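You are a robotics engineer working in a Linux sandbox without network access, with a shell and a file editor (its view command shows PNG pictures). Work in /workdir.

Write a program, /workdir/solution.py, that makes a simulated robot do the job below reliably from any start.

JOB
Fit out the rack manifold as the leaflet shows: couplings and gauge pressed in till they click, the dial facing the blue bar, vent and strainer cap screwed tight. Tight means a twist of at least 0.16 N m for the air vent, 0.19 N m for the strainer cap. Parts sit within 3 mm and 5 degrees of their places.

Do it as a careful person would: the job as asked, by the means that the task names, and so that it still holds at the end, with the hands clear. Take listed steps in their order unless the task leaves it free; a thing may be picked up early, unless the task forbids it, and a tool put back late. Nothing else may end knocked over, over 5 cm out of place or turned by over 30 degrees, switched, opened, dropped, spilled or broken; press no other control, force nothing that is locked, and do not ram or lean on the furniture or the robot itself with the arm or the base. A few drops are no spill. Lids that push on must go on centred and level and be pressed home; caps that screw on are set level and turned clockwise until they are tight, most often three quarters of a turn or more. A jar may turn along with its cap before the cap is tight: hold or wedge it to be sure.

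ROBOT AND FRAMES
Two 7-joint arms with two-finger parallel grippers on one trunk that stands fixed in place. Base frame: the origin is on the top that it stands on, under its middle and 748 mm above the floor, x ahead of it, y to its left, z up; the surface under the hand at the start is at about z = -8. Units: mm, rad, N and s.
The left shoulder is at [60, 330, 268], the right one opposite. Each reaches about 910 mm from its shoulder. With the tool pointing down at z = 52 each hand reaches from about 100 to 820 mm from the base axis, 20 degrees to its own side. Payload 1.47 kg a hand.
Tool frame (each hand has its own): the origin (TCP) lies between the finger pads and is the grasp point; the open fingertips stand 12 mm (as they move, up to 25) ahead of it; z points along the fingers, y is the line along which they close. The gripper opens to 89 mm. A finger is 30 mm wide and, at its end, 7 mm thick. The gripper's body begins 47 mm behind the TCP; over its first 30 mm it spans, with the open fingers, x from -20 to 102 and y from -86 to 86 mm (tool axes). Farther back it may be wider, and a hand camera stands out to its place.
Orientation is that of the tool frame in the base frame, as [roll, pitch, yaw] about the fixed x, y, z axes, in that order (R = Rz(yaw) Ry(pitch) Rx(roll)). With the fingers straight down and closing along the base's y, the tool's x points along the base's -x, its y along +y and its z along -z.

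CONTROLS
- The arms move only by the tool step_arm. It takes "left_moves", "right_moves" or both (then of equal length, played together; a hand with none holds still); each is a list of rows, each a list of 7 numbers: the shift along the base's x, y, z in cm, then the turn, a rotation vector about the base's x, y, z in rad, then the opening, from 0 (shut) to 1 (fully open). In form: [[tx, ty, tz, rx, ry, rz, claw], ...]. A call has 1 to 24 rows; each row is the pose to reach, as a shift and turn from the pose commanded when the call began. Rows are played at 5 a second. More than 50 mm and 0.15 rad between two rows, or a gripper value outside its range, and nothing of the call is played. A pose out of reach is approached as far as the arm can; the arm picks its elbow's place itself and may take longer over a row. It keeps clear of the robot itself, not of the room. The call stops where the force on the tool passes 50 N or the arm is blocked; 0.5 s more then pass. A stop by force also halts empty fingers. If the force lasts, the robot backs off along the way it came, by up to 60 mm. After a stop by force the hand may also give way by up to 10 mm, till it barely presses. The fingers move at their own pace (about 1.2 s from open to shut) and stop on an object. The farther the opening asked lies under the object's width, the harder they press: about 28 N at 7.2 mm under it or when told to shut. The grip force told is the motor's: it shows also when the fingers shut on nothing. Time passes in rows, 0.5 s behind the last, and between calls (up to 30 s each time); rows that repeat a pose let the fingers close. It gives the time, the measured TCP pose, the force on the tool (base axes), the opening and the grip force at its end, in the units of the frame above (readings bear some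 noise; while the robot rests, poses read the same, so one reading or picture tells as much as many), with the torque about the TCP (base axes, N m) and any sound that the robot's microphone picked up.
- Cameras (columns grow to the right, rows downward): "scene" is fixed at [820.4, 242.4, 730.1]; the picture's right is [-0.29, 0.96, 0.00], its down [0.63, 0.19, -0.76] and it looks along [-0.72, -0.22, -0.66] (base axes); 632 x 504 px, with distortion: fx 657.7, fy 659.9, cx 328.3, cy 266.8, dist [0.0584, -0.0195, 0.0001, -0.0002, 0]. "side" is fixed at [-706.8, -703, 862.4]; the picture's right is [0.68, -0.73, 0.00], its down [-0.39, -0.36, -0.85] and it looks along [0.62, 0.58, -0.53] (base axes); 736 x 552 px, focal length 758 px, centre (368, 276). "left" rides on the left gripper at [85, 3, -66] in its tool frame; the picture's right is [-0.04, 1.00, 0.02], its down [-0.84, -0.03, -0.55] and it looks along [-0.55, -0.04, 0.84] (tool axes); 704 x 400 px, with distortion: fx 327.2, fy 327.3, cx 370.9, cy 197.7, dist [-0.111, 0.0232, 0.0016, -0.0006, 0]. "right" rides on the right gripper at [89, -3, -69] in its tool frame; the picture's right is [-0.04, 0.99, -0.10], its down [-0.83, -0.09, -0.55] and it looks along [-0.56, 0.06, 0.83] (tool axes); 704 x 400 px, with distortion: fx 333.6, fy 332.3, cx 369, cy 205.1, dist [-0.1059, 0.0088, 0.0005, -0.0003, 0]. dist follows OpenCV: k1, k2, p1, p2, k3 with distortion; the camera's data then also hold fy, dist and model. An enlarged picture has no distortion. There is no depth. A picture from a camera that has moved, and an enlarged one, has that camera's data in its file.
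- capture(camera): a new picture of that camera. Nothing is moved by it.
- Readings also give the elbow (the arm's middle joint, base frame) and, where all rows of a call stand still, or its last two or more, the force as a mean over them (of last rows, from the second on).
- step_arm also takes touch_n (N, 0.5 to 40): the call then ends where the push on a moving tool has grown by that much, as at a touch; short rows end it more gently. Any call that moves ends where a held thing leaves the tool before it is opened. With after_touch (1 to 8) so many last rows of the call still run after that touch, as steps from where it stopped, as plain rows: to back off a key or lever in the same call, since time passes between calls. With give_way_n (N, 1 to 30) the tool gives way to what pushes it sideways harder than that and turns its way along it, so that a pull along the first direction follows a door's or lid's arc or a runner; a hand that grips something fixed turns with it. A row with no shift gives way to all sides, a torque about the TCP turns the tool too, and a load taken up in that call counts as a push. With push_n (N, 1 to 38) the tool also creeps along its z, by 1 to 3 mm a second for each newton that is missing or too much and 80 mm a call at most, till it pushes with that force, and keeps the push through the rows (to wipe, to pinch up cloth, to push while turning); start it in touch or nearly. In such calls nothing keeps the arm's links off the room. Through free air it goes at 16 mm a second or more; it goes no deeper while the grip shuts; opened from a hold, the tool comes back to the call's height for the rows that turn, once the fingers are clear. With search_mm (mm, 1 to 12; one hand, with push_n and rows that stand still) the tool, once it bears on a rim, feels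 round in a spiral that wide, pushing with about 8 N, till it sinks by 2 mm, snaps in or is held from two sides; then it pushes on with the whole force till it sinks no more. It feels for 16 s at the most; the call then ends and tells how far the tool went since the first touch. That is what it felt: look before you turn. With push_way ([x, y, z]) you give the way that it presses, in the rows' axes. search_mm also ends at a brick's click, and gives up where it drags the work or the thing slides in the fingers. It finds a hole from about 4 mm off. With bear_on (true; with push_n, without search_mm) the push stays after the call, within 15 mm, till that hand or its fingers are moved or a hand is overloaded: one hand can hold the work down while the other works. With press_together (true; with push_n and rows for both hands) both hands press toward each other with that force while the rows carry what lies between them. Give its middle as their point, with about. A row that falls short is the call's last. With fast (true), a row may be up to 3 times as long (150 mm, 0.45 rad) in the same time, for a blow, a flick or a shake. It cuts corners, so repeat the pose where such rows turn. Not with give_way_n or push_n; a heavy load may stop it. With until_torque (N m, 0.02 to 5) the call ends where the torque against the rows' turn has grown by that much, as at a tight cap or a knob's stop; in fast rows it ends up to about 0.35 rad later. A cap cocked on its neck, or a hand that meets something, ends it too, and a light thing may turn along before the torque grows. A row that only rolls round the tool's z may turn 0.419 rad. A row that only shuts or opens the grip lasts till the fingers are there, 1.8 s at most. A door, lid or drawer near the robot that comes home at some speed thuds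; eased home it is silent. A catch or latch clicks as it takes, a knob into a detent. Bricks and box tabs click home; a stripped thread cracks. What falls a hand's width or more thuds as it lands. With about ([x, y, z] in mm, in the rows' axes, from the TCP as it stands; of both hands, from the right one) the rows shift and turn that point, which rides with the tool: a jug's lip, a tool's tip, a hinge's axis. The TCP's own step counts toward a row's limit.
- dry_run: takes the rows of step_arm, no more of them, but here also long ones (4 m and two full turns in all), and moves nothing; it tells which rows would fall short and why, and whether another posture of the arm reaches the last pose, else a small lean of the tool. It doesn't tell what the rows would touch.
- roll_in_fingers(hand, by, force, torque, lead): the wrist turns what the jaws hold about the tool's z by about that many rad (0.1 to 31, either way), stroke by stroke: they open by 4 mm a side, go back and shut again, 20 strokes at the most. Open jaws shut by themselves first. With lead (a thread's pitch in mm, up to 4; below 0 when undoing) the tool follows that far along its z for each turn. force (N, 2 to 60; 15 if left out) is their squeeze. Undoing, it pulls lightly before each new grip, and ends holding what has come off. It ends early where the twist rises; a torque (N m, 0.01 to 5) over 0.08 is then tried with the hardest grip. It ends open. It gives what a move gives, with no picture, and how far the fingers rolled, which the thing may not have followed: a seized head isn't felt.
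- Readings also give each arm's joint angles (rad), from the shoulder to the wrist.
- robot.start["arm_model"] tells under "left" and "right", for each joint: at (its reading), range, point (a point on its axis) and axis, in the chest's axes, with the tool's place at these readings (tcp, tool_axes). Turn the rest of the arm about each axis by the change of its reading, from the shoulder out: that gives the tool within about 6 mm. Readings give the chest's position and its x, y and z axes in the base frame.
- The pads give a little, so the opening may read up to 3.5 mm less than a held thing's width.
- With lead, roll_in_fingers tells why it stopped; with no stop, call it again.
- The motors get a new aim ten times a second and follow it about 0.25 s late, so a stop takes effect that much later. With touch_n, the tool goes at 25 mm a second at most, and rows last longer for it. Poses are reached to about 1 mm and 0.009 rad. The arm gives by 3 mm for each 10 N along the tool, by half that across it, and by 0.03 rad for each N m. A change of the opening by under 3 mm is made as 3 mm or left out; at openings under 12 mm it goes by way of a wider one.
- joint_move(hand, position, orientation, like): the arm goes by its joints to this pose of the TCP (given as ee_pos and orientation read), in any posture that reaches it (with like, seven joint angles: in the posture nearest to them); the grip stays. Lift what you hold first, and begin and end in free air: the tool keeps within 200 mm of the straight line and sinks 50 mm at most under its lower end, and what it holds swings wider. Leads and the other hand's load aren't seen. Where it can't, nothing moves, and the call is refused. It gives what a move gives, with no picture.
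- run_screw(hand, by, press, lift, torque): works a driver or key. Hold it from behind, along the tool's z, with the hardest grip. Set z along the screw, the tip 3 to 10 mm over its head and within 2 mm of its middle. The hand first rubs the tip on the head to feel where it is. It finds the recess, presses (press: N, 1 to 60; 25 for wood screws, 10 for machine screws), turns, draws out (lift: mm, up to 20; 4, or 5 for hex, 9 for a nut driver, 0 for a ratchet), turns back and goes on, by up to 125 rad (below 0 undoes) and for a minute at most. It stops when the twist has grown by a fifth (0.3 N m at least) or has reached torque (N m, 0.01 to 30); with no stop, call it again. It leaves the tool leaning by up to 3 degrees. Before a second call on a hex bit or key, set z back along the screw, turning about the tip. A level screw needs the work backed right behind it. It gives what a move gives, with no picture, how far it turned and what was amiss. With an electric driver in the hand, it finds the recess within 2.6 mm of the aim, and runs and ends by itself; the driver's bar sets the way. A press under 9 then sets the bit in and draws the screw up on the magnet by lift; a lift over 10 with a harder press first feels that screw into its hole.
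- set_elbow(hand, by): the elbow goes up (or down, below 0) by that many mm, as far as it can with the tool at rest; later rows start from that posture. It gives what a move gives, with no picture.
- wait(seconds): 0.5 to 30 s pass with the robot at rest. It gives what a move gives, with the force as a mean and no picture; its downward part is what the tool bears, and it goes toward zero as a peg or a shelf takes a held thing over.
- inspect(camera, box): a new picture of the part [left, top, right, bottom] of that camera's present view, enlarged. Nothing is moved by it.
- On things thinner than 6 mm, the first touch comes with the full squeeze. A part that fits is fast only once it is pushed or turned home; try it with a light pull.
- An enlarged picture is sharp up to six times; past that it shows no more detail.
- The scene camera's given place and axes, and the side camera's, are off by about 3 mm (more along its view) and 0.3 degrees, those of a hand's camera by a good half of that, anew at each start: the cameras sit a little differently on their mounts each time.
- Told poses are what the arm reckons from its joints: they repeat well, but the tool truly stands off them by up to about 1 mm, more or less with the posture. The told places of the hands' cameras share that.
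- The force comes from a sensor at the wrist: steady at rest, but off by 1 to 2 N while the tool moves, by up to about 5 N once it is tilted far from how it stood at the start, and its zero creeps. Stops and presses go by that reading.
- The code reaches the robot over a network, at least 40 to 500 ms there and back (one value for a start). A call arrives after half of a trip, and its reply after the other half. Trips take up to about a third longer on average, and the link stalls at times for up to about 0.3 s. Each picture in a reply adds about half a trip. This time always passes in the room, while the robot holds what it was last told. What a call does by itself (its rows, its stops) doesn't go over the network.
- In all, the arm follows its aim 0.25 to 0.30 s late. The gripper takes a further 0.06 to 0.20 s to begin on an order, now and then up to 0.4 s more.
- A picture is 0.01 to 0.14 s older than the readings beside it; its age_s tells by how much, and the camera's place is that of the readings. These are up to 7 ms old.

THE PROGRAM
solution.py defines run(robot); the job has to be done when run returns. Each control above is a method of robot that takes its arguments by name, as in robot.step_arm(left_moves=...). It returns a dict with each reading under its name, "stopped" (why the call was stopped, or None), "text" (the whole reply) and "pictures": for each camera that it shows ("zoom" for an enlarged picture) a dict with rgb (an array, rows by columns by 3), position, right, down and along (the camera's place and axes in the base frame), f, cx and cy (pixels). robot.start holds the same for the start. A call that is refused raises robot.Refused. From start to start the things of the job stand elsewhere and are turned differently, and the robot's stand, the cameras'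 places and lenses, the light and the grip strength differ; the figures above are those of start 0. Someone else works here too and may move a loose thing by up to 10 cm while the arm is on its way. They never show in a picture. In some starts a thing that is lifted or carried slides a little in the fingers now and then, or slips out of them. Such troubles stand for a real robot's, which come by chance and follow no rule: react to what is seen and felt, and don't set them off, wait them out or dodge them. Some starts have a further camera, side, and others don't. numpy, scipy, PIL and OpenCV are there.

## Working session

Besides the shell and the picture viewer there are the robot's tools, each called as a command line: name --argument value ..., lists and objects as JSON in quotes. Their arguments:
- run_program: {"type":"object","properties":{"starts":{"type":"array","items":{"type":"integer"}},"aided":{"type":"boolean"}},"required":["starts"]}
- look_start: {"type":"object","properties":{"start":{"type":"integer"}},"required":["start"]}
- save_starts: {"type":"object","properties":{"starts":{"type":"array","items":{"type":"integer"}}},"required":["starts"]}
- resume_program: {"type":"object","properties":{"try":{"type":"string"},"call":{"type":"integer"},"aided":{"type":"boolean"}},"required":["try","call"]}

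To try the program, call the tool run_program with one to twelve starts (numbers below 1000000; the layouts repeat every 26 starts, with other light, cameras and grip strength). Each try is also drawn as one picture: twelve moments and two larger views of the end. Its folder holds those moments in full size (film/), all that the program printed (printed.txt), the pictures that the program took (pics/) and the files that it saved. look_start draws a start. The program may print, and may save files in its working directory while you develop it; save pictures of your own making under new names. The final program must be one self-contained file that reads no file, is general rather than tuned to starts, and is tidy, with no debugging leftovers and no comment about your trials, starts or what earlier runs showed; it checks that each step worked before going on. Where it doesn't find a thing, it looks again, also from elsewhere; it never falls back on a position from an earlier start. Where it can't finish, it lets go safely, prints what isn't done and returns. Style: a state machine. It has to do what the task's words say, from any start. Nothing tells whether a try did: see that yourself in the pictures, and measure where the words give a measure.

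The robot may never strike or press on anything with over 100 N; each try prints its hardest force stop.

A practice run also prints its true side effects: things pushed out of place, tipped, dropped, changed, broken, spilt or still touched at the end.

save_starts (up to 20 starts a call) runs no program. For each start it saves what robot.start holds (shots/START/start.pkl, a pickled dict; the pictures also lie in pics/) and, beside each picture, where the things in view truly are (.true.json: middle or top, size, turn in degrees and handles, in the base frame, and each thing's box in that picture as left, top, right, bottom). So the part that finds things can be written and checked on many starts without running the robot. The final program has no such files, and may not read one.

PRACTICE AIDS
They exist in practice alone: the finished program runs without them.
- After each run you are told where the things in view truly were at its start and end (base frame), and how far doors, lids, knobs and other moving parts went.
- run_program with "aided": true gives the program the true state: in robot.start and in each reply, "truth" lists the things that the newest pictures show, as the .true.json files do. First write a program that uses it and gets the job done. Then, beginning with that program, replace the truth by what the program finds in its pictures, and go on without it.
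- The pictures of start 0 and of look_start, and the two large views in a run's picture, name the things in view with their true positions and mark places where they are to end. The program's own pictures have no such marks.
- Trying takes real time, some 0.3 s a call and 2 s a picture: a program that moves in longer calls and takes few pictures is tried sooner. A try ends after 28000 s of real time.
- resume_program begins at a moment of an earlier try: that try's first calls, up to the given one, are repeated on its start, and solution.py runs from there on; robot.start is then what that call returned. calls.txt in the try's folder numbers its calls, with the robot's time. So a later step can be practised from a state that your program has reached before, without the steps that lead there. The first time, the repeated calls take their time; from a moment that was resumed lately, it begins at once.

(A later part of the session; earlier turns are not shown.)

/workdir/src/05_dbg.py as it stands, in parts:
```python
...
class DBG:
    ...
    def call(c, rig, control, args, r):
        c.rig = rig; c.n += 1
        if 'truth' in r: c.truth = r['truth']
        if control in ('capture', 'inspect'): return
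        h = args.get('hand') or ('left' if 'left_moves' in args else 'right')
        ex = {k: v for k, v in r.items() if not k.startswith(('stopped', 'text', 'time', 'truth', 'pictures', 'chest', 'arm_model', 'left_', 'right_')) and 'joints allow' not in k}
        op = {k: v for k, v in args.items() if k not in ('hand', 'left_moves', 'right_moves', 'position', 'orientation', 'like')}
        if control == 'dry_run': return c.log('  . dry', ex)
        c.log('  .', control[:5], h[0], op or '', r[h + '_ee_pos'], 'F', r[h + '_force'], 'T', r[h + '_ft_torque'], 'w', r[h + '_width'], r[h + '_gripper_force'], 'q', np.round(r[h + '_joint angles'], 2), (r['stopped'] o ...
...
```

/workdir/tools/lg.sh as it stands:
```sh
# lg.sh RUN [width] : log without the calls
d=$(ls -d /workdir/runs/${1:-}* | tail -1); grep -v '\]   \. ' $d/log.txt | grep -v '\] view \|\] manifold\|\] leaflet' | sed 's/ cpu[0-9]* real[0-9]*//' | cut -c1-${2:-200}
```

```bash
cd /workdir; for s in 182 183 184 185; do echo "== $s"; grep -h 'SETBACK\|UNSEEN\|refused\|force' runs/035_start$s/log.txt | grep -v 'touch\|  \. ' | cut -c1-170 | head -14; grep -h '  \. ' runs/035_start$s/log.txt | grep -i 'passed\|50 N\|blocked' | cut -c1-330; tail -1 runs/035_start$s/log.txt | cut -c1-60; done
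```

```text
== 182
[72 157s cpu74 real244] refused [ 0.9   0.34 -0.14  1.87  0.49  1.61  0.5 ] joint_move was refused: it found no way there; nothing moved
[270 488s cpu99 real531] refused [ 0.25 -0.18  0.1   2.08 -1.52  0.33  0.32] joint_move was refused: it found no way there; nothing moved
[403 727s cpu113 real685] refused [ 1.59  0.06 -0.15  2.2  -0.66  0.77 -1.54] joint_move was refused: it found no way there; nothing moved
[478 898s cpu122 real801] refused [ 0.71  0.14  0.2   1.9   1.27  0.07 -0.13] joint_move was refused: it found no way there; nothing moved
[564 1102s cpu132 real938] refused [ 0.93 -0.01  0.12  2.2  -1.89 -0.09  0.62] joint_move was refused: it found no way there; nothing moved
[565 1109s cpu132 real943] refused [ 0.92  0.1   0.03  2.12 -0.37  0.5   0.84] joint_move was refused: it found no way there; nothing moved
[230 404s cpu86 real462]   . step_ r  [182.2, 13.7, 121.1] F [-0.7, -0.1, -0.3] T [0.01, -0.13, -0.01] w 0.0 22.4 q [ 1.15 -0.18  0.08  2.58  0.02  0.74  2.3 ] stopped in row 4 (right hand): the force on the tool passed its limit at 50 N (the readings are from after the stop); the commande {'heard': 'snap', 'stops so far': '1, t
[231 406s cpu86 real463]   . step_ r  [182.4, 14.2, 121.0] F [0.3, 1.0, 13.3] T [0.04, -0.06, 0.0] w 0.0 22.0 q [ 1.15 -0.18  0.08  2.57  0.02  0.75  2.3 ]  {'stops so far': '1, the hardest at 50 N'}
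[232 407s cpu86 real465]   . step_ r  [182.4, 14.1, 121.0] F [0.4, -1.4, 6.4] T [-0.1, -0.08, -0.01] w 0.0 22.2 q [ 1.15 -0.18  0.08  2.57  0.02  0.74  2.3 ]  {'stops so far': '1, the hardest at 50 N'}
[233 409s cpu86 real466]   . step_ r  [181.9, 13.2, 175.5] F [-0.2, 0.0, -0.2] T [0.0, -0.05, -0.01] w 0.0 22.8 q [ 1.14 -0.29  0.09  2.5   0.03  0.93  2.29]  {'stops so far': '1, the hardest at 50 N'}
[235 419s cpu93 real479]   . step_ r  [181.6, 13.1, 175.4] F [-0.2, -0.1, 0.0] T [0.01, -0.05, -0.01] w 72.0 0.0 q [ 1.14 -0.29  0.09  2.5   0.03  0.93  2.29]  {'stops so far': '1, the hardest at 50 N'}
[236 421s cpu93 real480]   . joint r  [265.8, 162.2, 88.4] F [-0.2, -0.5, 0.1] T [0.06, -0.06, -0.03] w 72.0 0.1 q [0.61 0.52 0.5  1.85 0.11 0.94 1.18]  {'stops so far': '1, the hardest at 50 N'}
[238 423s cpu94 real482]   . step_ r  [265.8, 162.7, 89.3] F [-0.4, -0.6, 0.3] T [0.07, -0.09, -0.04] w 72.0 0.0 q [0.61 0.5  0.5  1.87 0.13 0.92 1.22]  {'stops so far': '1, the hardest at 50 N'}
[239 426s cpu94 real484]   . step_ r {'touch_n': 3.0} [265.1, 163.1, 30.3] F [-0.5, -0.2, 0.2] T [0.02, -0.1, -0.03] w 72.0 0.1 q [0.64 0.62 0.47 1.89 0.1  0.79 1.2 ]  {'stops so far': '1, the hardest at 50 N'}
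[240 428s cpu94 real485]   . step_ r {'touch_n': 3.0} [265.4, 162.6, 18.7] F [-0.5, -0.1, 0.4] T [0.01, -0.1, -0.02] w 72.0 0.0 q [0.65 0.64 0.46 1.89 0.1  0.77 1.2 ]  {'stops so far': '1, the hardest at 50 N'}
[241 429s cpu94 real486]   . step_ r  [265.5, 162.6, 18.7] F [-0.4, -0.5, 0.3] T [0.04, -0.12, -0.03] w 55.2 27.6 q [0.66 0.64 0.45 1.89 0.09 0.77 1.21]  {'stops so far': '1, the hardest at 50 N'}
[242 431s cpu94 real488]   . step_ r  [265.6, 162.3, 88.7] F [-0.5, 0.1, -0.4] T [-0.02, -0.11, -0.01] w 55.2 28.1 q [0.63 0.5  0.48 1.87 0.13 0.92 1.22]  {'stops so far': '1, the hardest at 50 N'}
[243 434s cpu94 real491]   . joint r  [333.7, 260.0, 87.7] F [-0.4, 0.4, -0.7] T [-0.08, -0.06, -0.01] w 55.2 27.6 q [ 0.67  0.78  0.58  1.48 -0.37  0.9  -0.6 ]  {'stops so far': '1, the hardest at 50 N'}
[244 437s cpu94 real494]   . joint r  [417.1, 336.9, 88.7] F [-0.3, 0.3, -1.5] T [-0.02, -0.06, -0.02] w 55.2 28.1 q [ 0.74  1.05  0.64  1.09 -0.84  0.89 -2.44]  {'stops so far': '1, the hardest at 50 N'}
[245 440s cpu94 real496]   . step_ r {'touch_n': 3.0} [417.5, 337.3, 43.8] F [-0.1, 0.2, -1.0] T [-0.03, -0.04, -0.02] w 55.2 28.6 q [ 0.76  1.12  0.61  1.09 -0.87  0.82 -2.41]  {'stops so far': '1, the hardest at 50 N'}
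[246 443s cpu94 real499]   . step_ r {'touch_n': 3.0} [417.5, 337.6, 22.1] F [0.0, 0.3, -0.8] T [-0.05, -0.01, -0.02] w 55.2 27.6 q [ 0.78  1.16  0.59  1.07 -0.89  0.79 -2.4 ]  {'stops so far': '1, the hardest at 50 N'}
[247 445s cpu94 real501]   . step_ r {'touch_n': 3.0} [417.1, 337.7, 18.9] F [-0.1, 0.8, 0.3] T [-0.02, -0.05, -0.04] w 55.2 27.9 q [ 0.77  1.16  0.59  1.08 -0.89  0.78 -2.4 ] stopped in row 8 (right hand): the force on the tool changed by as much as was asked; the commanded pose now lies on the row's lin {'stops so far': '1, th
[248 447s cpu94 real502]   . step_ r  [417.1, 337.7, 18.9] F [-0.1, 0.5, -0.4] T [-0.05, -0.04, -0.02] w 58.0 0.1 q [ 0.77  1.17  0.59  1.08 -0.89  0.78 -2.4 ]  {'stops so far': '1, the hardest at 50 N'}
[249 448s cpu94 real503]   . step_ r  [417.1, 337.7, 18.9] F [-0.2, 0.5, -0.4] T [-0.06, -0.04, -0.03] w 72.0 0.1 q [ 0.77  1.17  0.59  1.08 -0.89  0.78 -2.4 ]  {'stops so far': '1, the hardest at 50 N'}
[250 450s cpu94 real504]   . step_ r  [416.1, 337.3, 88.9] F [-0.5, 0.2, -0.4] T [-0.02, -0.09, -0.03] w 72.0 0.0 q [ 0.75  1.05  0.63  1.1  -0.84  0.88 -2.44]  {'stops so far': '1, the hardest at 50 N'}
[252 456s cpu97 real510]   . step_ l  [-150.4, 619.1, 536.0] F [0.4, -0.1, 1.2] T [0.02, 0.06, 0.0] w 38.9 0.1 q [-2.11 -0.25 -0.06  1.4  -0.02  1.9   0.02]  {'stops so far': '1, the hardest at 50 N'}
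[253 457s cpu97 real511]   . joint r  [416.4, 337.9, 289.3] F [0.0, 0.1, -0.3] T [0.0, -0.04, -0.01] w 72.0 0.0 q [ 0.94  1.    0.66  0.53 -0.7   1.38 -2.68]  {'stops so far': '1, the hardest at 50 N'}
[254 459s cpu97 real512]   . joint r  [735.9, -228.3, 381.0] F [-0.2, 0.6, -0.1] T [-0.08, -0.06, -0.02] w 72.0 0.1 q [-0.    0.67  0.48  0.78 -0.52  1.5  -2.  ]  {'stops so far': '1, the hardest at 50 N'}
[255 462s cpu97 real514]   . joint r  [465.0, -758.2, 453.5] F [-0.6, 0.0, 0.4] T [0.01, -0.11, 0.02] w 72.0 0.1 q [-0.91  0.37  0.3   0.98 -0.35  1.63 -1.34]  {'stops so far': '1, the hardest at 50 N'}
[256 464s cpu98 real515]   . joint r  [-50.2, -792.8, 506.8] F [-0.5, -0.2, 0.2] T [0.03, -0.09, -0.01] w 72.0 0.1 q [-1.76  0.05  0.04  1.21 -0.17  1.76 -0.66]  {'stops so far': '1, the hardest at 50 N'}
[257 466s cpu98 real516]   . joint r  [-276.7, -448.1, 537.1] F [-0.5, -0.2, 0.1] T [0.02, -0.09, 0.0] w 72.0 0.0 q [-2.69 -0.25 -0.08  1.4  -0.03  1.91  0.02]  {'stops so far': '1, the hardest at 50 N'}
[258 468s cpu98 real517]   . joint l  [126.5, 924.4, 537.8] F [0.2, 0.4, 0.2] T [-0.09, 0.02, 0.04] w 38.9 0.0 q [-1.46 -0.18  0.07  1.9  -1.17  0.5   0.64]  {'stops so far': '1, the hardest at 50 N'}
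[259 470s cpu98 real518]   . joint l  [465.5, 722.3, 379.0] F [0.2, -0.3, 0.5] T [-0.02, 0.03, 0.01] w 38.9 0.0 q [-1.18 -0.16  0.19  2.19 -1.58 -0.21  0.78]  {'stops so far': '1, the hardest at 50 N'}
[260 472s cpu98 real519]   . joint l  [402.4, 349.7, 212.4] F [0.7, -0.2, 0.3] T [0.05, 0.07, -0.04] w 38.9 0.1 q [-0.88 -0.12  0.27  2.4  -2.3  -0.9   1.23]  {'stops so far': '1, the hardest at 50 N'}
[261 473s cpu98 real520]   . joint l  [402.3, 350.0, 91.9] F [0.2, -0.1, 0.8] T [0.09, 0.06, -0.03] w 38.9 0.0 q [-0.89  0.17  0.23  2.6  -1.98 -0.62  0.66]  {'stops so far': '1, the hardest at 50 N'}
[263 475s cpu98 real522]   . step_ l  [402.1, 349.7, 92.2] F [0.4, -0.3, 0.5] T [0.08, 0.07, -0.03] w 38.9 0.1 q [-0.89  0.16  0.23  2.61 -1.96 -0.62  0.66]  {'stops so far': '1, the hardest at 50 N'}
[264 478s cpu98 real524]   . step_ l {'touch_n': 3.0} [402.8, 349.1, 35.9] F [0.6, -0.2, 0.2] T [0.06, 0.06, -0.04] w 38.9 0.1 q [-0.95  0.35  0.25  2.69 -1.63 -0.52  0.2 ]  {'stops so far': '1, the hardest at 50 N'}
[265 480s cpu98 real524]   . step_ l {'touch_n': 3.0} [402.7, 349.4, 24.4] F [0.4, -0.5, 0.4] T [0.09, 0.06, -0.02] w 38.9 0.0 q [-0.95  0.39  0.26  2.7  -1.54 -0.5   0.1 ]  {'stops so far': '1, the hardest at 50 N'}
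[266 482s cpu98 real525]   . step_ l {'touch_n': 3.0} [402.6, 349.6, 20.3] F [0.2, -0.2, 0.9] T [0.08, 0.07, -0.03] w 38.9 0.0 q [-0.96  0.41  0.25  2.7  -1.52 -0.51  0.06] stopped in row 8 (left hand): the force on the tool changed by as much as was asked; the commanded pose now lies on the row's line {'stops so far': '1, the h
[267 483s cpu98 real526]   . step_ l {'touch_n': 3.0} [403.2, 350.0, 22.3] F [0.6, -0.8, 0.4] T [0.13, 0.09, -0.01] w 38.9 0.1 q [-0.96  0.4   0.25  2.7  -1.54 -0.51  0.08]  {'stops so far': '1, the hardest at 50 N'}
[268 485s cpu98 real527]   . step_ l  [403.1, 349.9, 22.2] F [0.7, -0.7, 0.5] T [0.12, 0.09, -0.02] w 21.6 28.0 q [-0.96  0.41  0.25  2.7  -1.54 -0.51  0.08]  {'stops so far': '1, the hardest at 50 N'}
[269 486s cpu98 real529]   . step_ l  [402.2, 350.0, 91.8] F [0.5, -0.4, -0.7] T [0.08, 0.05, -0.03] w 21.6 28.2 q [-0.87  0.16  0.21  2.6  -1.97 -0.62  0.67]  {'stops so far': '1, the hardest at 50 N'}
[270 488s cpu99 real531]   . joint l  [401.8, 349.9, 211.5] F [0.6, -0.5, -0.5] T [0.1, 0.08, -0.03] w 21.6 26.9 q [-0.8  -0.12  0.2   2.4  -2.3  -0.9   1.24]  {'stops so far': '1, the hardest at 50 N'}
[271 494s cpu99 real536]   . step_ l  [587.7, 252.9, 322.8] F [0.2, -0.5, -0.3] T [0.07, 0.06, 0.01] w 21.6 27.8 q [-0.48 -0.17  0.37  2.24 -1.82 -0.28  0.7 ]  {'stops so far': '1, the hardest at 50 N'}
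[272 499s cpu99 real540]   . step_ l  [619.1, 134.4, 449.6] F [0.4, -0.2, -0.6] T [0.0, 0.02, -0.03] w 21.2 27.8 q [ 0.02 -0.19  0.3   2.08 -1.49  0.28  0.31]  {'stops so far': '1, the hardest at 50 N'}
[273 501s cpu99 real543]   . joint l  [331.6, -16.2, 490.9] F [0.0, -0.1, -0.4] T [0.02, 0.02, -0.02] w 21.6 28.4 q [ 1.25 -0.25  0.03  1.75 -0.73  1.54 -0.62]  {'stops so far': '1, the hardest at 50 N'}
[274 503s cpu99 real544]   . joint l  [170.2, -46.6, 162.1] F [0.5, 0.0, -0.4] T [-0.01, 0.07, -0.01] w 21.6 28.1 q [ 1.63  0.25  0.09  2.1  -0.74  1.52 -0.61]  {'stops so far': '1, the hardest at 50 N'}
[276 506s cpu99 real547]   . step_ l {'touch_n': 3.0} [170.1, -46.9, 120.3] F [0.5, 0.0, 0.1] T [-0.04, 0.13, 0.0] w 21.6 27.7 q [ 1.61  0.33  0.09  2.12 -0.76  1.45 -0.54]  {'stops so far': '1, the hardest at 50 N'}
[277 508s cpu99 real548]   . step_ l {'touch_n': 3.0} [170.2, -46.6, 107.1] F [0.1, 0.1, -0.1] T [-0.04, 0.07, -0.04] w 21.2 27.6 q [ 1.61  0.36  0.09  2.12 -0.77  1.43 -0.51]  {'stops so far': '1, the hardest at 50 N'}
[279 511s cpu99 real551]   . step_ l {'touch_n': 3.0} [170.5, -47.0, 97.9] F [1.0, 0.3, 1.1] T [0.0, 0.04, -0.01] w 21.2 28.2 q [ 1.61  0.38  0.09  2.12 -0.77  1.41 -0.51] stopped in row 12 (left hand): the force on the tool changed by as much as was asked; the commanded pose now lies on the row's lin {'stops so far': '1, the ha
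[280 512s cpu99 real552]   . step_ l  [170.9, -46.8, 97.5] F [0.1, 0.2, 4.3] T [0.02, 0.03, 0.0] w 21.2 28.0 q [ 1.61  0.38  0.09  2.12 -0.77  1.41 -0.5 ]  {'stops so far': '1, the hardest at 50 N'}
[281 513s cpu99 real553]   . step_ l  [170.8, -46.6, 97.3] F [0.9, -0.7, 4.9] T [-0.04, 0.01, -0.03] w 21.2 28.1 q [ 1.61  0.38  0.09  2.12 -0.77  1.41 -0.5 ]  {'stops so far': '1, the hardest at 50 N'}
[282 514s cpu99 real554]   . step_ l  [170.5, -46.5, 96.6] F [0.7, -0.5, 6.2] T [0.03, -0.06, -0.01] w 21.6 27.1 q [ 1.61  0.38  0.09  2.12 -0.78  1.41 -0.5 ]  {'stops so far': '1, the hardest at 50 N'}
[283 516s cpu99 real555]   . step_ l  [170.9, -46.3, 94.7] F [0.6, -2.5, 4.6] T [-0.06, 0.06, 0.01] w 21.6 28.2 q [ 1.61  0.38  0.09  2.13 -0.78  1.4  -0.49]  {'stops so far': '1, the hardest at 50 N'}
[284 517s cpu99 real556]   . step_ l  [170.9, -46.5, 94.2] F [0.9, -0.8, 7.1] T [0.02, -0.04, -0.02] w 21.6 27.6 q [ 1.61  0.38  0.09  2.12 -0.78  1.4  -0.5 ]  {'stops so far': '1, the hardest at 50 N'}
[285 518s cpu99 real557]   . step_ l  [170.7, -46.5, 93.7] F [-1.1, 1.7, 9.9] T [0.09, -0.02, -0.03] w 21.6 27.5 q [ 1.61  0.38  0.09  2.13 -0.78  1.4  -0.49]  {'stops so far': '1, the hardest at 50 N'}
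[286 520s cpu99 real558]   . step_ l  [170.8, -46.2, 93.5] F [0.7, -1.7, 11.1] T [0.01, -0.14, -0.03] w 21.6 27.8 q [ 1.61  0.38  0.09  2.13 -0.78  1.39 -0.49]  {'stops so far': '1, the hardest at 50 N'}
[287 521s cpu99 real559]   . step_ l  [170.6, -46.5, 92.6] F [1.2, -0.1, 15.9] T [0.09, -0.19, -0.01] w 21.6 28.0 q [ 1.61  0.38  0.09  2.13 -0.78  1.4  -0.49]  {'stops so far': '1, the hardest at 50 N'}
[288 522s cpu99 real560]   . step_ l  [170.9, -46.6, 91.7] F [-0.8, -0.5, 20.8] T [0.13, -0.23, -0.02] w 21.6 27.8 q [ 1.6   0.39  0.09  2.13 -0.78  1.4  -0.49]  {'stops so far': '1, the hardest at 50 N'}
[289 523s cpu99 real561]   . step_ l  [171.1, -46.4, 88.1] F [1.6, -2.1, 14.8] T [0.06, -0.31, -0.07] w 21.6 28.0 q [ 1.6   0.39  0.09  2.13 -0.78  1.38 -0.49]  {'heard': 'snap', 'stops so far': '1, the hardest at 50 N'}
[290 525s cpu99 real562]   . step_ l  [171.1, -46.4, 88.1] F [0.2, -1.1, 14.5] T [0.21, -0.28, 0.0] w 21.6 27.5 q [ 1.6   0.39  0.09  2.13 -0.78  1.38 -0.49]  {'stops so far': '1, the hardest at 50 N'}
[291 526s cpu99 real563]   . step_ l  [171.1, -46.3, 88.2] F [0.1, 0.7, 3.6] T [0.12, -0.07, 0.01] w 21.2 27.5 q [ 1.6   0.39  0.09  2.14 -0.78  1.38 -0.49]  {'stops so far': '1, the hardest at 50 N'}
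[292 528s cpu99 real564]   . step_ l  [171.3, -46.3, 88.3] F [-0.8, 2.3, -8.5] T [-0.02, 0.32, 0.02] w 21.2 27.4 q [ 1.6   0.38  0.1   2.14 -0.78  1.38 -0.49]  {'stops so far': '1, the hardest at 50 N'}
[293 529s cpu99 real565]   . step_ l  [171.4, -46.4, 88.3] F [-1.1, 2.2, 1.1] T [0.09, 0.15, 0.03] w 21.6 28.1 q [ 1.6   0.38  0.1   2.14 -0.78  1.38 -0.49]  {'stops so far': '1, the hardest at 50 N'}
[294 530s cpu99 real566]   . step_ l  [171.2, -46.3, 88.3] F [2.1, -1.0, 3.3] T [-0.01, 0.03, 0.0] w 21.6 28.0 q [ 1.6   0.38  0.1   2.14 -0.78  1.38 -0.49]  {'stops so far': '1, the hardest at 50 N'}
[295 532s cpu99 real567]   . step_ l  [170.5, -45.6, 87.3] F [0.3, 0.0, 0.5] T [-0.02, 0.06, -0.02] w 24.8 0.0 q [ 1.6   0.39  0.1   2.14 -0.78  1.38 -0.5 ]  {'stops so far': '1, the hardest at 50 N'}
[296 533s cpu99 real567]   . step_ l  [170.5, -45.6, 87.3] F [0.4, -0.1, 0.7] T [-0.02, 0.08, -0.01] w 32.8 0.2 q [ 1.6   0.39  0.1   2.14 -0.78  1.38 -0.5 ]  {'stops so far': '1, the hardest at 50 N'}
[297 535s cpu99 real568]   . step_ l  [170.3, -45.1, 163.1] F [0.0, 0.0, 0.2] T [0.0, 0.0, -0.04] w 32.8 0.0 q [ 1.59  0.22  0.12  2.12 -0.74  1.51 -0.62]  {'stops so far': '1, the hardest at 50 N'}
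[300 541s cpu103 real574]   . step_ r  [-277.4, -449.6, 536.7] F [-0.5, 0.1, 0.2] T [-0.01, -0.09, -0.01] w 39.3 0.1 q [-2.69 -0.25 -0.08  1.4  -0.02  1.9   0.02]  {'stops so far': '1, the hardest at 50 N'}
[301 542s cpu103 real575]   . joint l  [170.2, -45.3, 213.5] F [0.2, 0.1, 0.5] T [-0.03, 0.04, -0.03] w 32.8 0.0 q [ 1.58  0.14  0.14  2.08 -0.73  1.6  -0.7 ]  {'stops so far': '1, the hardest at 50 N'}
[302 545s cpu103 real576]   . joint l  [415.7, 510.4, 360.1] F [0.2, 0.1, 0.9] T [-0.03, 0.0, 0.02] w 32.8 0.1 q [-0.27 -0.06  0.03  1.74 -0.36  1.75 -0.34]  {'stops so far': '1, the hardest at 50 N'}
[303 548s cpu103 real577]   . joint l  [-150.3, 618.6, 536.4] F [0.5, -0.2, 0.7] T [0.03, 0.08, 0.0] w 32.8 0.0 q [-2.11 -0.26 -0.07  1.41 -0.02  1.89  0.02]  {'stops so far': '1, the hardest at 50 N'}
[304 550s cpu103 real579]   . joint r  [-11.1, -717.5, 461.5] F [-0.3, 0.0, -0.1] T [0.0, -0.06, -0.01] w 39.3 0.0 q [-1.62 -0.18 -0.07  1.55 -0.09  1.78 -0.26]  {'stops so far': '1, the hardest at 50 N'}
< truncated lines 76-1692 >
...2.3, 368.3] F [-0.6, -0.6, 0.7] T [0.09, -0.06, -0.01] w 55.2 0.1 q [ 0.37  0.27 -0.17  1.38 -0.06  1.26 -1.66]  {'stops so far': '2, the hardest at 50 N'}
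[1767 4035s cpu177 real2493]   . joint l  [279.5, -382.9, 177.9] F [-1.1, -1.2, 1.0] T [0.22, -0.11, 0.06] w 55.2 0.1 q [ 1.37  0.81 -0.09  1.12 -0.15  0.89 -1.95]  {'stops so far': '2, the hardest at 50 N'}
[1769 4038s cpu178 real2495]   . step_ r  [-276.8, -450.0, 536.7] F [0.9, 1.8, 0.5] T [-0.29, 0.15, 0.08] w 0.0 22.7 q [-2.7  -0.25 -0.08  1.4  -0.02  1.91  0.02]  {'stops so far': '2, the hardest at 50 N'}
[1770 4041s cpu178 real2496]   . joint l  [736.8, 13.1, 440.1] F [-0.7, -0.2, 1.0] T [0.07, 0.0, -0.01] w 55.2 0.0 q [ 0.46  0.53  0.02  1.01 -0.2   0.92 -1.4 ]  {'stops so far': '2, the hardest at 50 N'}
[1771 4044s cpu178 real2498]   . joint l  [663.0, 583.9, 694.6] F [-1.0, 0.2, 1.3] T [-0.09, 0.06, -0.13] w 55.2 0.1 q [-0.42  0.26  0.09  0.89 -0.25  0.96 -0.84]  {'stops so far': '2, the hardest at 50 N'}
[1772 4046s cpu178 real2499]   . joint l  [194.3, 839.5, 605.2] F [-0.7, -0.7, 1.0] T [0.02, -0.08, -0.08] w 55.2 0.1 q [-1.13 -0.02 -0.13  1.17 -0.13  1.42 -0.41]  {'stops so far': '2, the hardest at 50 N'}
[1773 4048s cpu178 real2500]   . joint l  [-149.5, 617.3, 536.0] F [-0.8, -0.6, 1.1] T [0.09, -0.13, -0.04] w 55.2 0.1 q [-2.12 -0.26 -0.06  1.41 -0.02  1.9   0.02]  {'stops so far': '2, the hardest at 50 N'}
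[1774 4051s cpu178 real2501]   . joint r  [98.4, -673.4, 384.8] F [0.7, 2.0, 0.8] T [-0.32, 0.14, 0.04] w 0.0 23.2 q [-1.67 -0.48  0.12  2.06  0.12  1.51  0.57]  {'stops so far': '2, the hardest at 50 N'}
[1775 4054s cpu178 real2503]   . joint r  [323.0, -412.6, 192.5] F [1.0, 2.2, 0.9] T [-0.35, 0.16, 0.06] w 0.0 22.7 q [-0.73 -0.72  0.39  2.71  0.28  1.12  1.1 ]  {'stops so far': '2, the hardest at 50 N'}
[1776 4056s cpu178 real2503]   . step_ r {'touch_n': 3.0} [322.6, -413.7, 167.5] F [0.9, 1.8, 0.7] T [-0.29, 0.15, 0.06] w 0.0 22.4 q [-0.72 -0.68  0.4   2.77  0.29  1.03  1.09]  {'stops so far': '2, the hardest at 50 N'}
[1777 4058s cpu178 real2504]   . step_ r {'touch_n': 3.0} [323.4, -412.4, 155.6] F [1.0, 1.6, 1.1] T [-0.27, 0.17, 0.06] w 0.0 23.0 q [-0.72 -0.66  0.42  2.79  0.3   0.99  1.09]  {'stops so far': '2, the hardest at 50 N'}
[1778 4062s cpu178 real2506]   . step_ r {'touch_n': 3.0} [323.0, -413.0, 144.0] F [0.8, 1.7, 1.4] T [-0.28, 0.18, 0.06] w 0.0 22.4 q [-0.72 -0.63  0.43  2.81  0.3   0.95  1.1 ] stopped in row 15 (right hand): the force on the tool changed by as much as was asked; the commanded pose now lies on the row's li {'stops so far': '2, 
[1779 4064s cpu178 real2507]   . step_ r  [322.8, -412.8, 144.0] F [1.2, 0.7, 13.3] T [-0.25, 0.15, 0.05] w 0.0 22.1 q [-0.72 -0.64  0.43  2.81  0.3   0.94  1.1 ]  {'stops so far': '2, the hardest at 50 N'}
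[1780 4066s cpu178 real2509]   . step_ r  [322.8, -412.8, 144.0] F [1.0, 2.6, 6.5] T [-0.27, 0.17, 0.04] w 0.0 22.0 q [-0.72 -0.64  0.43  2.82  0.3   0.94  1.1 ]  {'stops so far': '2, the hardest at 50 N'}
[1781 4068s cpu178 real2510]   . step_ r  [321.0, -412.5, 192.6] F [0.9, 1.6, 0.8] T [-0.26, 0.16, 0.05] w 0.0 22.6 q [-0.72 -0.72  0.38  2.72  0.27  1.12  1.1 ]  {'stops so far': '2, the hardest at 50 N'}
[1782 4071s cpu178 real2512]   . joint r  [321.7, -424.0, 192.8] F [0.7, 1.9, 0.8] T [-0.33, 0.12, 0.09] w 0.0 23.0 q [-0.69 -0.52  0.15  2.61  0.32  1.23 -0.66]  {'stops so far': '2, the hardest at 50 N'}
[1783 4074s cpu178 real2513]   . joint r  [317.6, -451.3, 189.9] F [1.2, 1.7, 0.8] T [-0.33, 0.16, 0.13] w 0.0 22.5 q [-0.68 -0.31 -0.06  2.49  0.38  1.35 -2.44]  {'stops so far': '2, the hardest at 50 N'}
[1785 4077s cpu178 real2515]   . step_ r  [317.5, -451.3, 189.9] F [1.1, 1.7, 0.8] T [-0.32, 0.15, 0.12] w 38.0 0.1 q [-0.68 -0.31 -0.06  2.49  0.38  1.35 -2.44]  {'stops so far': '2, the hardest at 50 N'}
[1786 4079s cpu178 real2516]   . joint r  [322.5, -412.9, 165.6] F [0.8, 1.9, 0.7] T [-0.32, 0.15, 0.06] w 38.0 0.1 q [-0.38 -0.63  0.08  2.78  0.05  0.99 -1.84]  {'stops so far': '2, the hardest at 50 N'}
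[1787 4082s cpu178 real2517]   . step_ r {'touch_n': 3.0} [323.2, -412.5, 127.5] F [1.0, 2.1, 0.8] T [-0.33, 0.17, 0.07] w 38.0 0.0 q [-0.37 -0.55  0.08  2.85  0.05  0.84 -1.84]  {'stops so far': '2, the hardest at 50 N'}
[1788 4084s cpu178 real2518]   . step_ r {'touch_n': 3.0} [323.0, -413.7, 115.8] F [0.8, 1.9, 1.0] T [-0.31, 0.14, 0.07] w 38.0 0.0 q [-0.37 -0.51  0.07  2.86  0.05  0.79 -1.84]  {'stops so far': '2, the hardest at 50 N'}
[1789 4086s cpu178 real2519]   . step_ r  [323.2, -413.7, 116.0] F [2.0, 1.9, 1.0] T [-0.3, 0.16, 0.06] w 21.2 27.8 q [-0.37 -0.51  0.07  2.86  0.05  0.79 -1.84]  {'stops so far': '2, the hardest at 50 N'}
[1790 4087s cpu178 real2520]   . step_ r  [323.3, -413.7, 116.0] F [0.3, 2.2, 3.7] T [-0.3, 0.17, 0.06] w 21.2 28.3 q [-0.37 -0.51  0.07  2.86  0.05  0.79 -1.84]  {'stops so far': '2, the hardest at 50 N'}
[1791 4089s cpu178 real2521]   . step_ r  [323.3, -413.7, 116.0] F [-1.7, 1.5, -9.1] T [-0.35, 0.08, 0.05] w 21.2 28.0 q [-0.37 -0.51  0.07  2.86  0.05  0.79 -1.84]  {'stops so far': '2, the hardest at 50 N'}
[1792 4091s cpu178 real2523]   . step_ r  [323.3, -413.7, 116.0] F [-4.3, 2.9, 1.4] T [-0.26, 0.27, 0.04] w 21.2 27.4 q [-0.37 -0.51  0.07  2.86  0.05  0.79 -1.84]  {'stops so far': '2, the hardest at 50 N'}
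[1793 4093s cpu178 real2524]   . step_ r  [323.2, -413.7, 115.9] F [0.9, 1.9, 0.9] T [-0.32, 0.17, 0.06] w 37.5 0.1 q [-0.37 -0.51  0.07  2.86  0.05  0.79 -1.84]  {'stops so far': '2, the hardest at 50 N'}
[1794 4095s cpu178 real2525]   . step_ r  [323.4, -413.8, 166.0] F [0.8, 1.8, 0.9] T [-0.29, 0.15, 0.05] w 37.5 0.1 q [-0.36 -0.62  0.06  2.78  0.04  0.99 -1.84]  {'stops so far': '2, the hardest at 50 N'}
[1795 4098s cpu179 real2526]   . joint r  [69.8, -688.5, 362.0] F [1.1, 1.9, 0.9] T [-0.31, 0.19, 0.04] w 37.5 0.1 q [-1.52 -0.44 -0.02  2.09 -0.    1.44 -0.9 ]  {'stops so far': '2, the hardest at 50 N'}
[1796 4100s cpu179 real2527]   . joint r  [-277.3, -448.8, 537.2] F [0.8, 1.8, 0.8] T [-0.26, 0.13, 0.08] w 37.5 0.0 q [-2.7  -0.25 -0.08  1.4  -0.03  1.9   0.02]  {'stops so far': '2, the hardest at 50 N'}
[1797 4104s cpu179 real2529]   . joint l  [312.1, 645.0, 473.9] F [-1.0, -0.8, 0.5] T [0.12, -0.14, -0.01] w 55.2 0.2 q [-0.61 -0.27 -0.28  1.64  0.04  1.64 -1.36]  {'stops so far': '2, the hardest at 50 N'}
[1798 4106s cpu179 real2530]   . joint l  [654.0, 212.7, 367.9] F [-0.5, -0.7, 0.9] T [0.1, -0.04, -0.01] w 55.2 0.1 q [ 0.37  0.27 -0.17  1.37 -0.06  1.27 -1.66]  {'stops so far': '2, the hardest at 50 N'}
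[1799 4109s cpu179 real2532]   . joint l  [281.7, -383.5, 179.2] F [-0.9, -0.7, 0.9] T [0.14, -0.09, 0.03] w 55.2 0.0 q [ 1.36  0.81 -0.08  1.12 -0.14  0.9  -1.96]  {'stops so far': '2, the hardest at 50 N'}
[1801 4111s cpu179 real2534]   . step_ r  [-276.7, -450.2, 536.7] F [0.8, 1.8, 0.9] T [-0.29, 0.13, 0.07] w 40.5 0.0 q [-2.69 -0.25 -0.08  1.4  -0.02  1.9   0.02]  {'stops so far': '2, the hardest at 50 N'}
[1802 4114s cpu179 real2535]   . joint l  [739.8, 17.0, 441.9] F [-0.7, -0.3, 0.8] T [0.07, -0.02, 0.01] w 55.2 0.0 q [ 0.45  0.54  0.04  0.99 -0.21  0.94 -1.4 ]  {'stops so far': '2, the hardest at 50 N'}
[1803 4116s cpu179 real2536]   . joint l  [660.5, 588.9, 696.7] F [-1.0, -0.3, 1.0] T [-0.04, 0.04, -0.07] w 55.2 0.0 q [-0.42  0.25  0.09  0.89 -0.24  0.96 -0.84]  {'stops so far': '2, the hardest at 50 N'}
[1804 4118s cpu179 real2537]   . joint l  [195.3, 842.3, 605.7] F [-0.8, -0.5, 0.9] T [0.0, -0.1, -0.1] w 55.2 0.1 q [-1.14  0.   -0.11  1.15 -0.13  1.43 -0.42]  {'stops so far': '2, the hardest at 50 N'}
[1805 4122s cpu179 real2538]   . joint l  [-149.6, 620.1, 536.9] F [-1.0, -0.6, 0.6] T [0.1, -0.16, -0.04] w 55.2 0.2 q [-2.11 -0.25 -0.06  1.4  -0.02  1.9   0.02]  {'stops so far': '2, the hardest at 50 N'}
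[1806 4124s cpu179 real2540]   . joint r  [76.7, -687.7, 362.7] F [0.8, 1.7, 0.7] T [-0.27, 0.15, 0.05] w 40.5 0.0 q [-1.51 -0.44 -0.02  2.09  0.01  1.44  0.66]  {'stops so far': '2, the hardest at 50 N'}
[1807 4127s cpu179 real2541]   . joint r  [322.8, -412.5, 165.8] F [0.9, 1.7, 0.6] T [-0.27, 0.14, 0.06] w 40.5 0.2 q [-0.4  -0.63  0.1   2.78  0.06  0.99  1.29]  {'stops so far': '2, the hardest at 50 N'}
[1808 4129s cpu179 real2542]   . step_ r {'touch_n': 3.0} [323.2, -413.2, 127.5] F [0.7, 1.8, 0.6] T [-0.28, 0.13, 0.06] w 40.5 0.1 q [-0.4  -0.54  0.1   2.84  0.07  0.84  1.28]  {'stops so far': '2, the hardest at 50 N'}
[1809 4131s cpu179 real2543]   . step_ r {'touch_n': 3.0} [323.0, -413.0, 115.8] F [0.9, 1.8, 0.7] T [-0.29, 0.15, 0.05] w 40.5 0.0 q [-0.4  -0.52  0.1   2.86  0.07  0.79  1.28]  {'stops so far': '2, the hardest at 50 N'}
[1810 4133s cpu179 real2544]   . step_ r  [323.2, -413.0, 115.9] F [1.2, 1.7, 0.7] T [-0.3, 0.12, 0.05] w 21.2 28.2 q [-0.4  -0.52  0.11  2.86  0.07  0.79  1.29]  {'stops so far': '2, the hardest at 50 N'}
[1811 4135s cpu179 real2545]   . step_ r  [323.1, -413.1, 115.9] F [2.2, 4.4, 2.5] T [-0.26, 0.16, 0.02] w 21.2 27.9 q [-0.4  -0.52  0.1   2.86  0.07  0.79  1.29]  {'stops so far': '2, the hardest at 50 N'}
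[1812 4136s cpu179 real2546]   . step_ r  [323.1, -413.1, 115.9] F [2.2, 4.4, 2.4] T [-0.27, 0.16, 0.02] w 21.2 28.3 q [-0.4  -0.52  0.1   2.86  0.07  0.79  1.29]  {'stops so far': '2, the hardest at 50 N'}
[1813 4138s cpu179 real2547]   . step_ r  [321.8, -413.0, 114.9] F [0.7, 1.8, 0.6] T [-0.29, 0.13, 0.07] w 39.6 0.0 q [-0.4  -0.52  0.1   2.87  0.07  0.79  1.28]  {'stops so far': '2, the hardest at 50 N'}
[1814 4140s cpu179 real2547]   . step_ r  [322.1, -413.6, 165.7] F [1.0, 1.6, 0.5] T [-0.27, 0.17, 0.05] w 39.6 0.0 q [-0.4  -0.63  0.09  2.78  0.07  0.99  1.28]  {'stops so far': '2, the hardest at 50 N'}
[1815 4143s cpu180 real2549]   . joint r  [73.3, -687.3, 362.9] F [0.9, 1.9, 0.6] T [-0.29, 0.16, 0.05] w 39.6 0.0 q [-1.55 -0.44  0.01  2.09  0.01  1.44  0.66]  {'stops so far': '2, the hardest at 50 N'}
[1816 4146s cpu180 real2550]   . joint r  [-276.7, -450.6, 535.8] F [0.9, 1.6, 0.8] T [-0.25, 0.15, 0.07] w 39.6 0.1 q [-2.69 -0.25 -0.08  1.4  -0.03  1.9   0.03]  {'stops so far': '2, the hardest at 50 N'}
[1817 4150s cpu180 real2552]   . joint l  [313.1, 646.3, 474.0] F [-0.6, -0.3, 0.4] T [0.05, -0.09, -0.03] w 55.2 0.0 q [-0.6  -0.26 -0.29  1.63  0.04  1.64 -1.36]  {'stops so far': '2, the hardest at 50 N'}
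[1818 4152s cpu180 real2553]   . joint l  [654.9, 212.7, 368.5] F [-0.8, -0.5, 0.4] T [0.05, -0.11, -0.03] w 55.2 0.0 q [ 0.38  0.27 -0.18  1.38 -0.06  1.26 -1.65]  {'stops so far': '2, the hardest at 50 N'}
[1819 4155s cpu180 real2555]   . joint l  [282.7, -382.3, 178.0] F [-0.8, -0.1, 0.4] T [0.04, -0.1, 0.0] w 55.2 0.0 q [ 1.36  0.8  -0.09  1.13 -0.14  0.89 -1.96]  {'stops so far': '2, the hardest at 50 N'}
[1821 4158s cpu180 real2557]   . step_ r  [-277.3, -449.3, 537.1] F [0.9, 1.6, 0.7] T [-0.25, 0.14, 0.07] w 0.0 23.2 q [-2.69 -0.25 -0.08  1.4  -0.03  1.9   0.02]  {'stops so far': '2, the hardest at 50 N'}
[1822 4161s cpu180 real2558]   . joint l  [739.3, 17.2, 442.0] F [-1.0, -0.2, 0.8] T [0.06, -0.06, 0.01] w 55.2 0.1 q [ 0.44  0.53  0.04  1.   -0.2   0.92 -1.4 ]  {'stops so far': '2, the hardest at 50 N'}
[1823 4163s cpu180 real2559]   . joint l  [660.8, 589.5, 696.2] F [-1.1, 0.4, 0.8] T [-0.06, -0.01, -0.16] w 55.2 0.1 q [-0.43  0.25  0.1   0.89 -0.24  0.96 -0.86]  {'stops so far': '2, the hardest at 50 N'}
[1824 4165s cpu180 real2560]   . joint l  [194.0, 843.3, 604.9] F [-0.7, 0.2, 0.9] T [-0.06, -0.07, -0.08] w 55.2 0.0 q [-1.16  0.   -0.1   1.15 -0.13  1.43 -0.42]  {'stops so far': '2, the hardest at 50 N'}
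[1825 4168s cpu180 real2561]   . joint l  [-149.1, 619.8, 536.5] F [-0.7, -0.4, 0.8] T [0.06, -0.12, -0.04] w 55.2 0.0 q [-2.11 -0.26 -0.06  1.41 -0.02  1.89  0.02]  {'stops so far': '2, the hardest at 50 N'}
[1826 4171s cpu180 real2563]   . joint r  [99.0, -673.9, 385.1] F [0.3, 1.6, 0.6] T [-0.27, 0.08, 0.05] w 0.0 23.0 q [-1.66 -0.48  0.12  2.06  0.11  1.51  0.57]  {'stops so far': '2, the hardest at 50 N'}
[1827 4173s cpu180 real2564]   . joint r  [322.6, -413.0, 192.6] F [0.7, 1.8, 0.5] T [-0.28, 0.12, 0.06] w 0.0 22.5 q [-0.73 -0.72  0.39  2.71  0.28  1.12  1.09]  {'stops so far': '2, the hardest at 50 N'}
[1828 4176s cpu180 real2565]   . step_ r {'touch_n': 3.0} [323.2, -412.8, 167.6] F [0.7, 1.7, 0.7] T [-0.28, 0.12, 0.06] w 0.0 23.2 q [-0.73 -0.68  0.41  2.77  0.3   1.03  1.1 ]  {'stops so far': '2, the hardest at 50 N'}
[1829 4178s cpu180 real2566]   . step_ r {'touch_n': 3.0} [323.3, -413.1, 155.6] F [0.8, 1.7, 0.9] T [-0.26, 0.13, 0.06] w 0.0 22.7 q [-0.73 -0.65  0.42  2.78  0.3   0.99  1.09]  {'stops so far': '2, the hardest at 50 N'}
[1830 4182s cpu180 real2568]   . step_ r {'touch_n': 3.0} [322.5, -412.9, 144.1] F [0.3, 1.8, 1.2] T [-0.27, 0.13, 0.06] w 0.0 22.9 q [-0.72 -0.63  0.43  2.81  0.31  0.94  1.09] stopped in row 15 (right hand): the force on the tool changed by as much as was asked; the commanded pose now lies on the row's li {'stops so far': '2, 
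[1831 4184s cpu180 real2569]   . step_ r  [322.6, -412.9, 144.0] F [0.9, 0.6, 13.0] T [-0.26, 0.11, 0.05] w 0.0 22.4 q [-0.72 -0.64  0.43  2.82  0.31  0.94  1.09]  {'stops so far': '2, the hardest at 50 N'}
[1832 4186s cpu180 real2570]   . step_ r  [322.6, -413.0, 144.1] F [0.4, 2.2, 6.4] T [-0.24, 0.1, 0.05] w 0.0 22.2 q [-0.72 -0.64  0.43  2.81  0.31  0.94  1.09]  {'stops so far': '2, the hardest at 50 N'}
[1833 4187s cpu180 real2571]   . step_ r  [321.3, -412.8, 192.7] F [0.8, 1.7, 0.7] T [-0.26, 0.12, 0.05] w 0.0 22.5 q [-0.72 -0.72  0.38  2.72  0.27  1.12  1.09]  {'stops so far': '2, the hardest at 50 N'}
[1834 4190s cpu180 real2572]   . joint r  [94.9, -674.5, 383.4] F [0.4, 1.4, 0.5] T [-0.23, 0.09, 0.05] w 0.0 22.3 q [-1.7  -0.48  0.15  2.06  0.11  1.51  0.57]  {'stops so far': '2, the hardest at 50 N'}
[1835 4192s cpu180 real2574]   . joint r  [-277.4, -448.7, 537.5] F [0.4, 1.8, 0.4] T [-0.27, 0.07, 0.07] w 0.0 22.8 q [-2.7  -0.25 -0.08  1.39 -0.02  1.91  0.02]  {'stops so far': '2, the hardest at 50 N'}
[1835 4192s cpu180 real2574]   . joint r  [-277.4, -448.7, 5
== 184
[210 438s cpu88 real472] SETBACK Setback the blue coupling has moved
[504 1103s cpu113 real898]   . joint r  [-275.9, -451.0, 537
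== 185
[96 207s cpu76 real287] refused [ 0.28 -0.13 -0.13  1.97 -1.2   0.47  1.08] joint_move was refused: it found no way there; nothing moved
[154 324s cpu86 real388] refused [ 0.2  -0.2  -0.11  2.04 -1.24  0.49  1.08] joint_move was refused: it found no way there; nothing moved
[251 509s cpu94 real532] refused [ 1.46  0.26  0.02  2.12 -1.48  0.76 -0.99] joint_move was refused: it found no way there; nothing moved
[288 585s cpu100 real585] refused [ 1.21  0.69 -0.17  1.44 -1.2   0.49 -1.1 ] joint_move was refused: it found no way there; nothing moved
[449 943s cpu113 real803] refused [-1.7   0.18  0.    2.67 -2.48 -1.18  0.22] joint_move was refused: it found no way there; nothing moved
[566 1218s cpu119 real977]   . joint r  [-276.3, -450.9, 537
```

```bash
cd /workdir && sed -i "s/and 'joints allow' not in k}/and 'joints allow' not in k and 'stops so' not in k}/" src/05_dbg.py; f(){ sed 's/ cpu[0-9]* real[0-9]*//; s/ q \[[^]]*\]//; s/ T \[[^]]*\]//' | cut -c1-150; }; grep -m1 -B22 -A1 'passed its limit' runs/035_start182/log.txt | grep 'PUSH\|PRESS\|limit' | f; echo; grep -B26 -A5 'passed its limit' runs/035_start183/log.txt | grep 'PUSH\|PRESS\|limit\|heard' | f | head -36; grep 'PRESSED\|PRESS ' runs/035_start18[245]/log.txt | f | sed 's/runs.035_start//' | head -30
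```

```text
[225 397s] PRESS blue coupling high -0.71
[226 398s] PUSH 10.0 124.7 [-0.3  0.2  8.3] False
[227 400s] PUSH 14.0 124.7 [ 0.4  0.8 13.2] False
[228 401s] PUSH 18.0 124.6 [-0.4  1.3 16.1] False
[229 403s] PUSH 22.0 124.6 [ 0.2  0.  21.7] False
[230 404s]   . step_ r  [182.2, 13.7, 121.1] F [-0.7, -0.1, -0.3] w 0.0 22.4 stopped in row 4 (right hand): the force on the tool passed its limit at 
[230 404s] PUSH 26.0 121.1 [-0.4 -0.1 -0.6] True

[349 752s] PRESS blue coupling high -0.64
[350 754s] PUSH 10.0 123.5 [ 0.8 -0.4  9.8] False
[351 756s] PUSH 14.0 123.4 [ 0.7 -0.2 13.4] False
[352 757s] PUSH 18.0 123.4 [ 0.2 -0.2 16.8] False
[353 759s] PUSH 22.0 123.2 [ 0.   0.2 21.8] False
[354 761s]   . step_ l  [274.3, -248.7, 119.8] F [0.4, 0.5, 0.2] w 0.0 20.2 stopped in row 4 (left hand): the force on the tool passed its limit at 50
[354 761s] PUSH 26.0 119.8 [0.3 0.  0.3] True
[356 766s] PRESSED 1.25
[433 932s] PRESS blue coupling high -0.34
[434 934s] PUSH 10.0 123.8 [ 0.5 -1.   8.7] False
[435 936s] PUSH 14.0 123.8 [ 0.1 -0.1 13.4] False
[436 938s] PUSH 18.0 123.6 [ 0.3 -0.4 17.7] False
[437 939s] PUSH 22.0 123.4 [ 0.   0.2 22.5] False
[438 941s] PUSH 26.0 123.1 [-0.1  0.7 25.7] False
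[439 942s]   . step_ l  [269.5, -300.6, 119.3] F [0.0, 1.1, 1.5] w 0.0 21.4 stopped in row 3 (left hand): the force on the tool passed its limit at 50
[439 942s] PUSH 30.0 119.3 [-0.5  0.4  1.1] True
[441 947s] PRESSED 1.15
182/log.txt:[225 397s] PRESS blue coupling high -0.71
182/log.txt:[232 407s] PRESSED 1.46
182/log.txt:[606 1178s] PRESS gauge high 1.83
182/log.txt:[613 1189s] PRESSED 1.62
184/log.txt:[75 173s] PRESS red coupling high 0.66
184/log.txt:[81 183s] PRESSED 0.89
184/log.txt:[157 337s] PRESS red coupling high 0.33
184/log.txt:[165 351s] PRESSED 0.89
184/log.txt:[280 573s] PRESS blue coupling high 0.18
184/log.txt:[288 588s] PRESSED 0.99
184/log.txt:[492 1081s] PRESS gauge high 1.7
184/log.txt:[500 1095s] PRESSED 1.28
185/log.txt:[193 399s] PRESS red coupling high -1.22
185/log.txt:[201 414s] PRESSED 0.97
185/log.txt:[556 1200s] PRESS gauge high 1.6
185/log.txt:[561 1207s] PRESSED 1.47
```

```bash
cd /workdir && f(){ sed 's/ cpu[0-9]* real[0-9]*//; s/ q \[[^]]*\]//; s/ T \[[^]]*\]//; s/{.stops so far[^}]*}//' | cut -c1-160; }; grep -m1 -A150 'SET gauge' runs/035_start183/log.txt | grep 'heard\|\] [A-Z]' | f | head -44
```

```text
[641 1435s] SET gauge depth 11.69 short 2.0 [-0.05 -0.97  1.87]
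[642 1437s]   . step_ l  [331.1, -396.0, 100.7] F [1.5, -1.2, 7.2] w 44.9 27.8  
[642 1437s] SINK 1.57 [ 0.5 -1.   6.4] [-0.45 -0.07]
[642 1437s] ENTERED 0 0 1.57
[643 1439s]   . step_ l  [331.2, -396.1, 100.9] F [1.0, -1.4, 0.3] w 44.9 27.8  
[643 1439s] STATE leave_in_port gauge
[644 1440s]   . step_ l  [331.1, -396.1, 101.5] F [0.9, -0.2, 1.5] w 48.1 0.1  
[645 1442s]   . step_ l  [331.1, -396.1, 101.3] F [0.8, -0.2, 1.5] w 55.2 0.0  
[646 1444s]   . step_ l  [331.8, -396.1, 168.8] F [0.9, 0.1, 1.3] w 55.2 0.0  
[647 1444s] TRUE gauge true-model [-0.9 -0.   2.1]  tilt 0 yaw -27.0 model yaw 63 foot/top [2.3 2.8]
[647 1444s] STATE fasten gauge
[647 1444s] STATE face_dial gauge
[648 1448s]   . joint l  [322.2, -385.5, 166.5] F [0.9, 0.0, 1.3] w 55.2 0.0  
[649 1451s]   . joint l  [339.5, -366.4, 178.2] F [0.2, 0.0, 1.1] w 55.2 0.1  
[650 1451s] DIAL marks 1 0.0
[650 1451s] TRUE gauge true-model [-0.9 -0.   2.1]  tilt 0 yaw -27.0 model yaw 63 foot/top [2.3 2.8]
[651 1454s]   . joint l  [338.4, -366.4, 227.4] F [0.8, 0.0, 1.1] w 55.2 0.1  
[652 1456s]   . joint l  [698.6, 92.4, 332.2] F [0.7, 0.1, 1.5] w 55.2 0.1  
[653 1458s]   . joint l  [579.6, 605.9, 423.0] F [0.4, 0.5, 1.3] w 55.2 0.0  
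[654 1460s]   . joint l  [170.2, 794.9, 490.6] F [0.5, 0.3, 1.5] w 55.2 0.1  
[655 1462s]   . joint l  [-150.3, 618.2, 535.9] F [0.4, 0.5, 1.4] w 55.2 0.1  
[656 1465s]   . joint r  [23.9, -705.8, 341.0] F [0.5, 0.1, 0.9] w 62.1 0.1  
[657 1468s]   . joint r  [325.8, -481.0, 167.7] F [0.9, -0.1, 0.9] w 62.1 0.0  
[658 1468s] DIAL marks -1 0.04
[658 1468s] TRUE gauge true-model [-0.9 -0.   2.1]  tilt 0 yaw -27.0 model yaw 63 foot/top [2.3 2.8]
[658 1468s] DIAL off 1.18
[659 1472s]   . step_ r  [325.8, -480.8, 167.7] F [1.0, -0.3, 0.8] w 39.1 0.1  
[660 1475s]   . joint r  [322.9, -412.5, 165.1] F [0.7, 0.1, 0.9] w 39.1 0.0  
[661 1478s]   . step_ r {'touch_n': 3.0} [322.8, -413.2, 127.6] F [0.7, 0.3, 1.0] w 39.1 0.1  
[662 1479s]   . step_ r {'touch_n': 3.0} [323.2, -413.4, 116.6] F [0.7, 0.3, 0.9] w 39.1 0.2  
[663 1482s]   . step_ r  [323.2, -413.4, 116.7] F [0.6, 0.2, 1.1] w 21.6 27.8  
[664 1483s]   . step_ r  [323.5, -413.5, 116.6] F [0.4, 0.1, 3.5] w 21.6 27.7  
[665 1486s]   . step_ r  [322.9, -413.7, 116.6] F [1.2, -0.9, 4.1] w 21.6 27.6  
[666 1488s]   . step_ r  [322.8, -412.9, 115.6] F [0.7, 0.3, 0.9] w 39.6 0.1  
[667 1490s]   . step_ r  [322.7, -412.7, 165.8] F [0.6, 0.2, 0.9] w 39.6 0.0  
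[668 1492s]   . joint r  [102.4, -682.9, 369.2] F [0.5, -0.2, 1.0] w 39.6 0.0  
[669 1495s]   . joint r  [-276.4, -450.5, 536.6] F [0.6, 0.0, 0.9] w 39.6 0.1  
[670 1498s]   . joint l  [313.5, 644.7, 471.9] F [0.3, 0.2, 1.5] w 55.2 0.1  
[671 1500s]   . joint l  [655.1, 212.7, 367.8] F [0.5, 0.5, 1.7] w 55.2 0.1  
[672 1502s]   . joint l  [281.4, -383.2, 177.5] F [0.7, 0.1, 1.1] w 55.2 0.1  
[673 1502s] DIAL marks 1 0.15
[673 1502s] TRUE gauge true-model [-0.9 -0.   2.1]  tilt 0 yaw -94.0 model yaw 175 foot/top [2.3 2.8]
[673 1502s] DIAL off -0.01
[673 1502s] STATE press gauge
```

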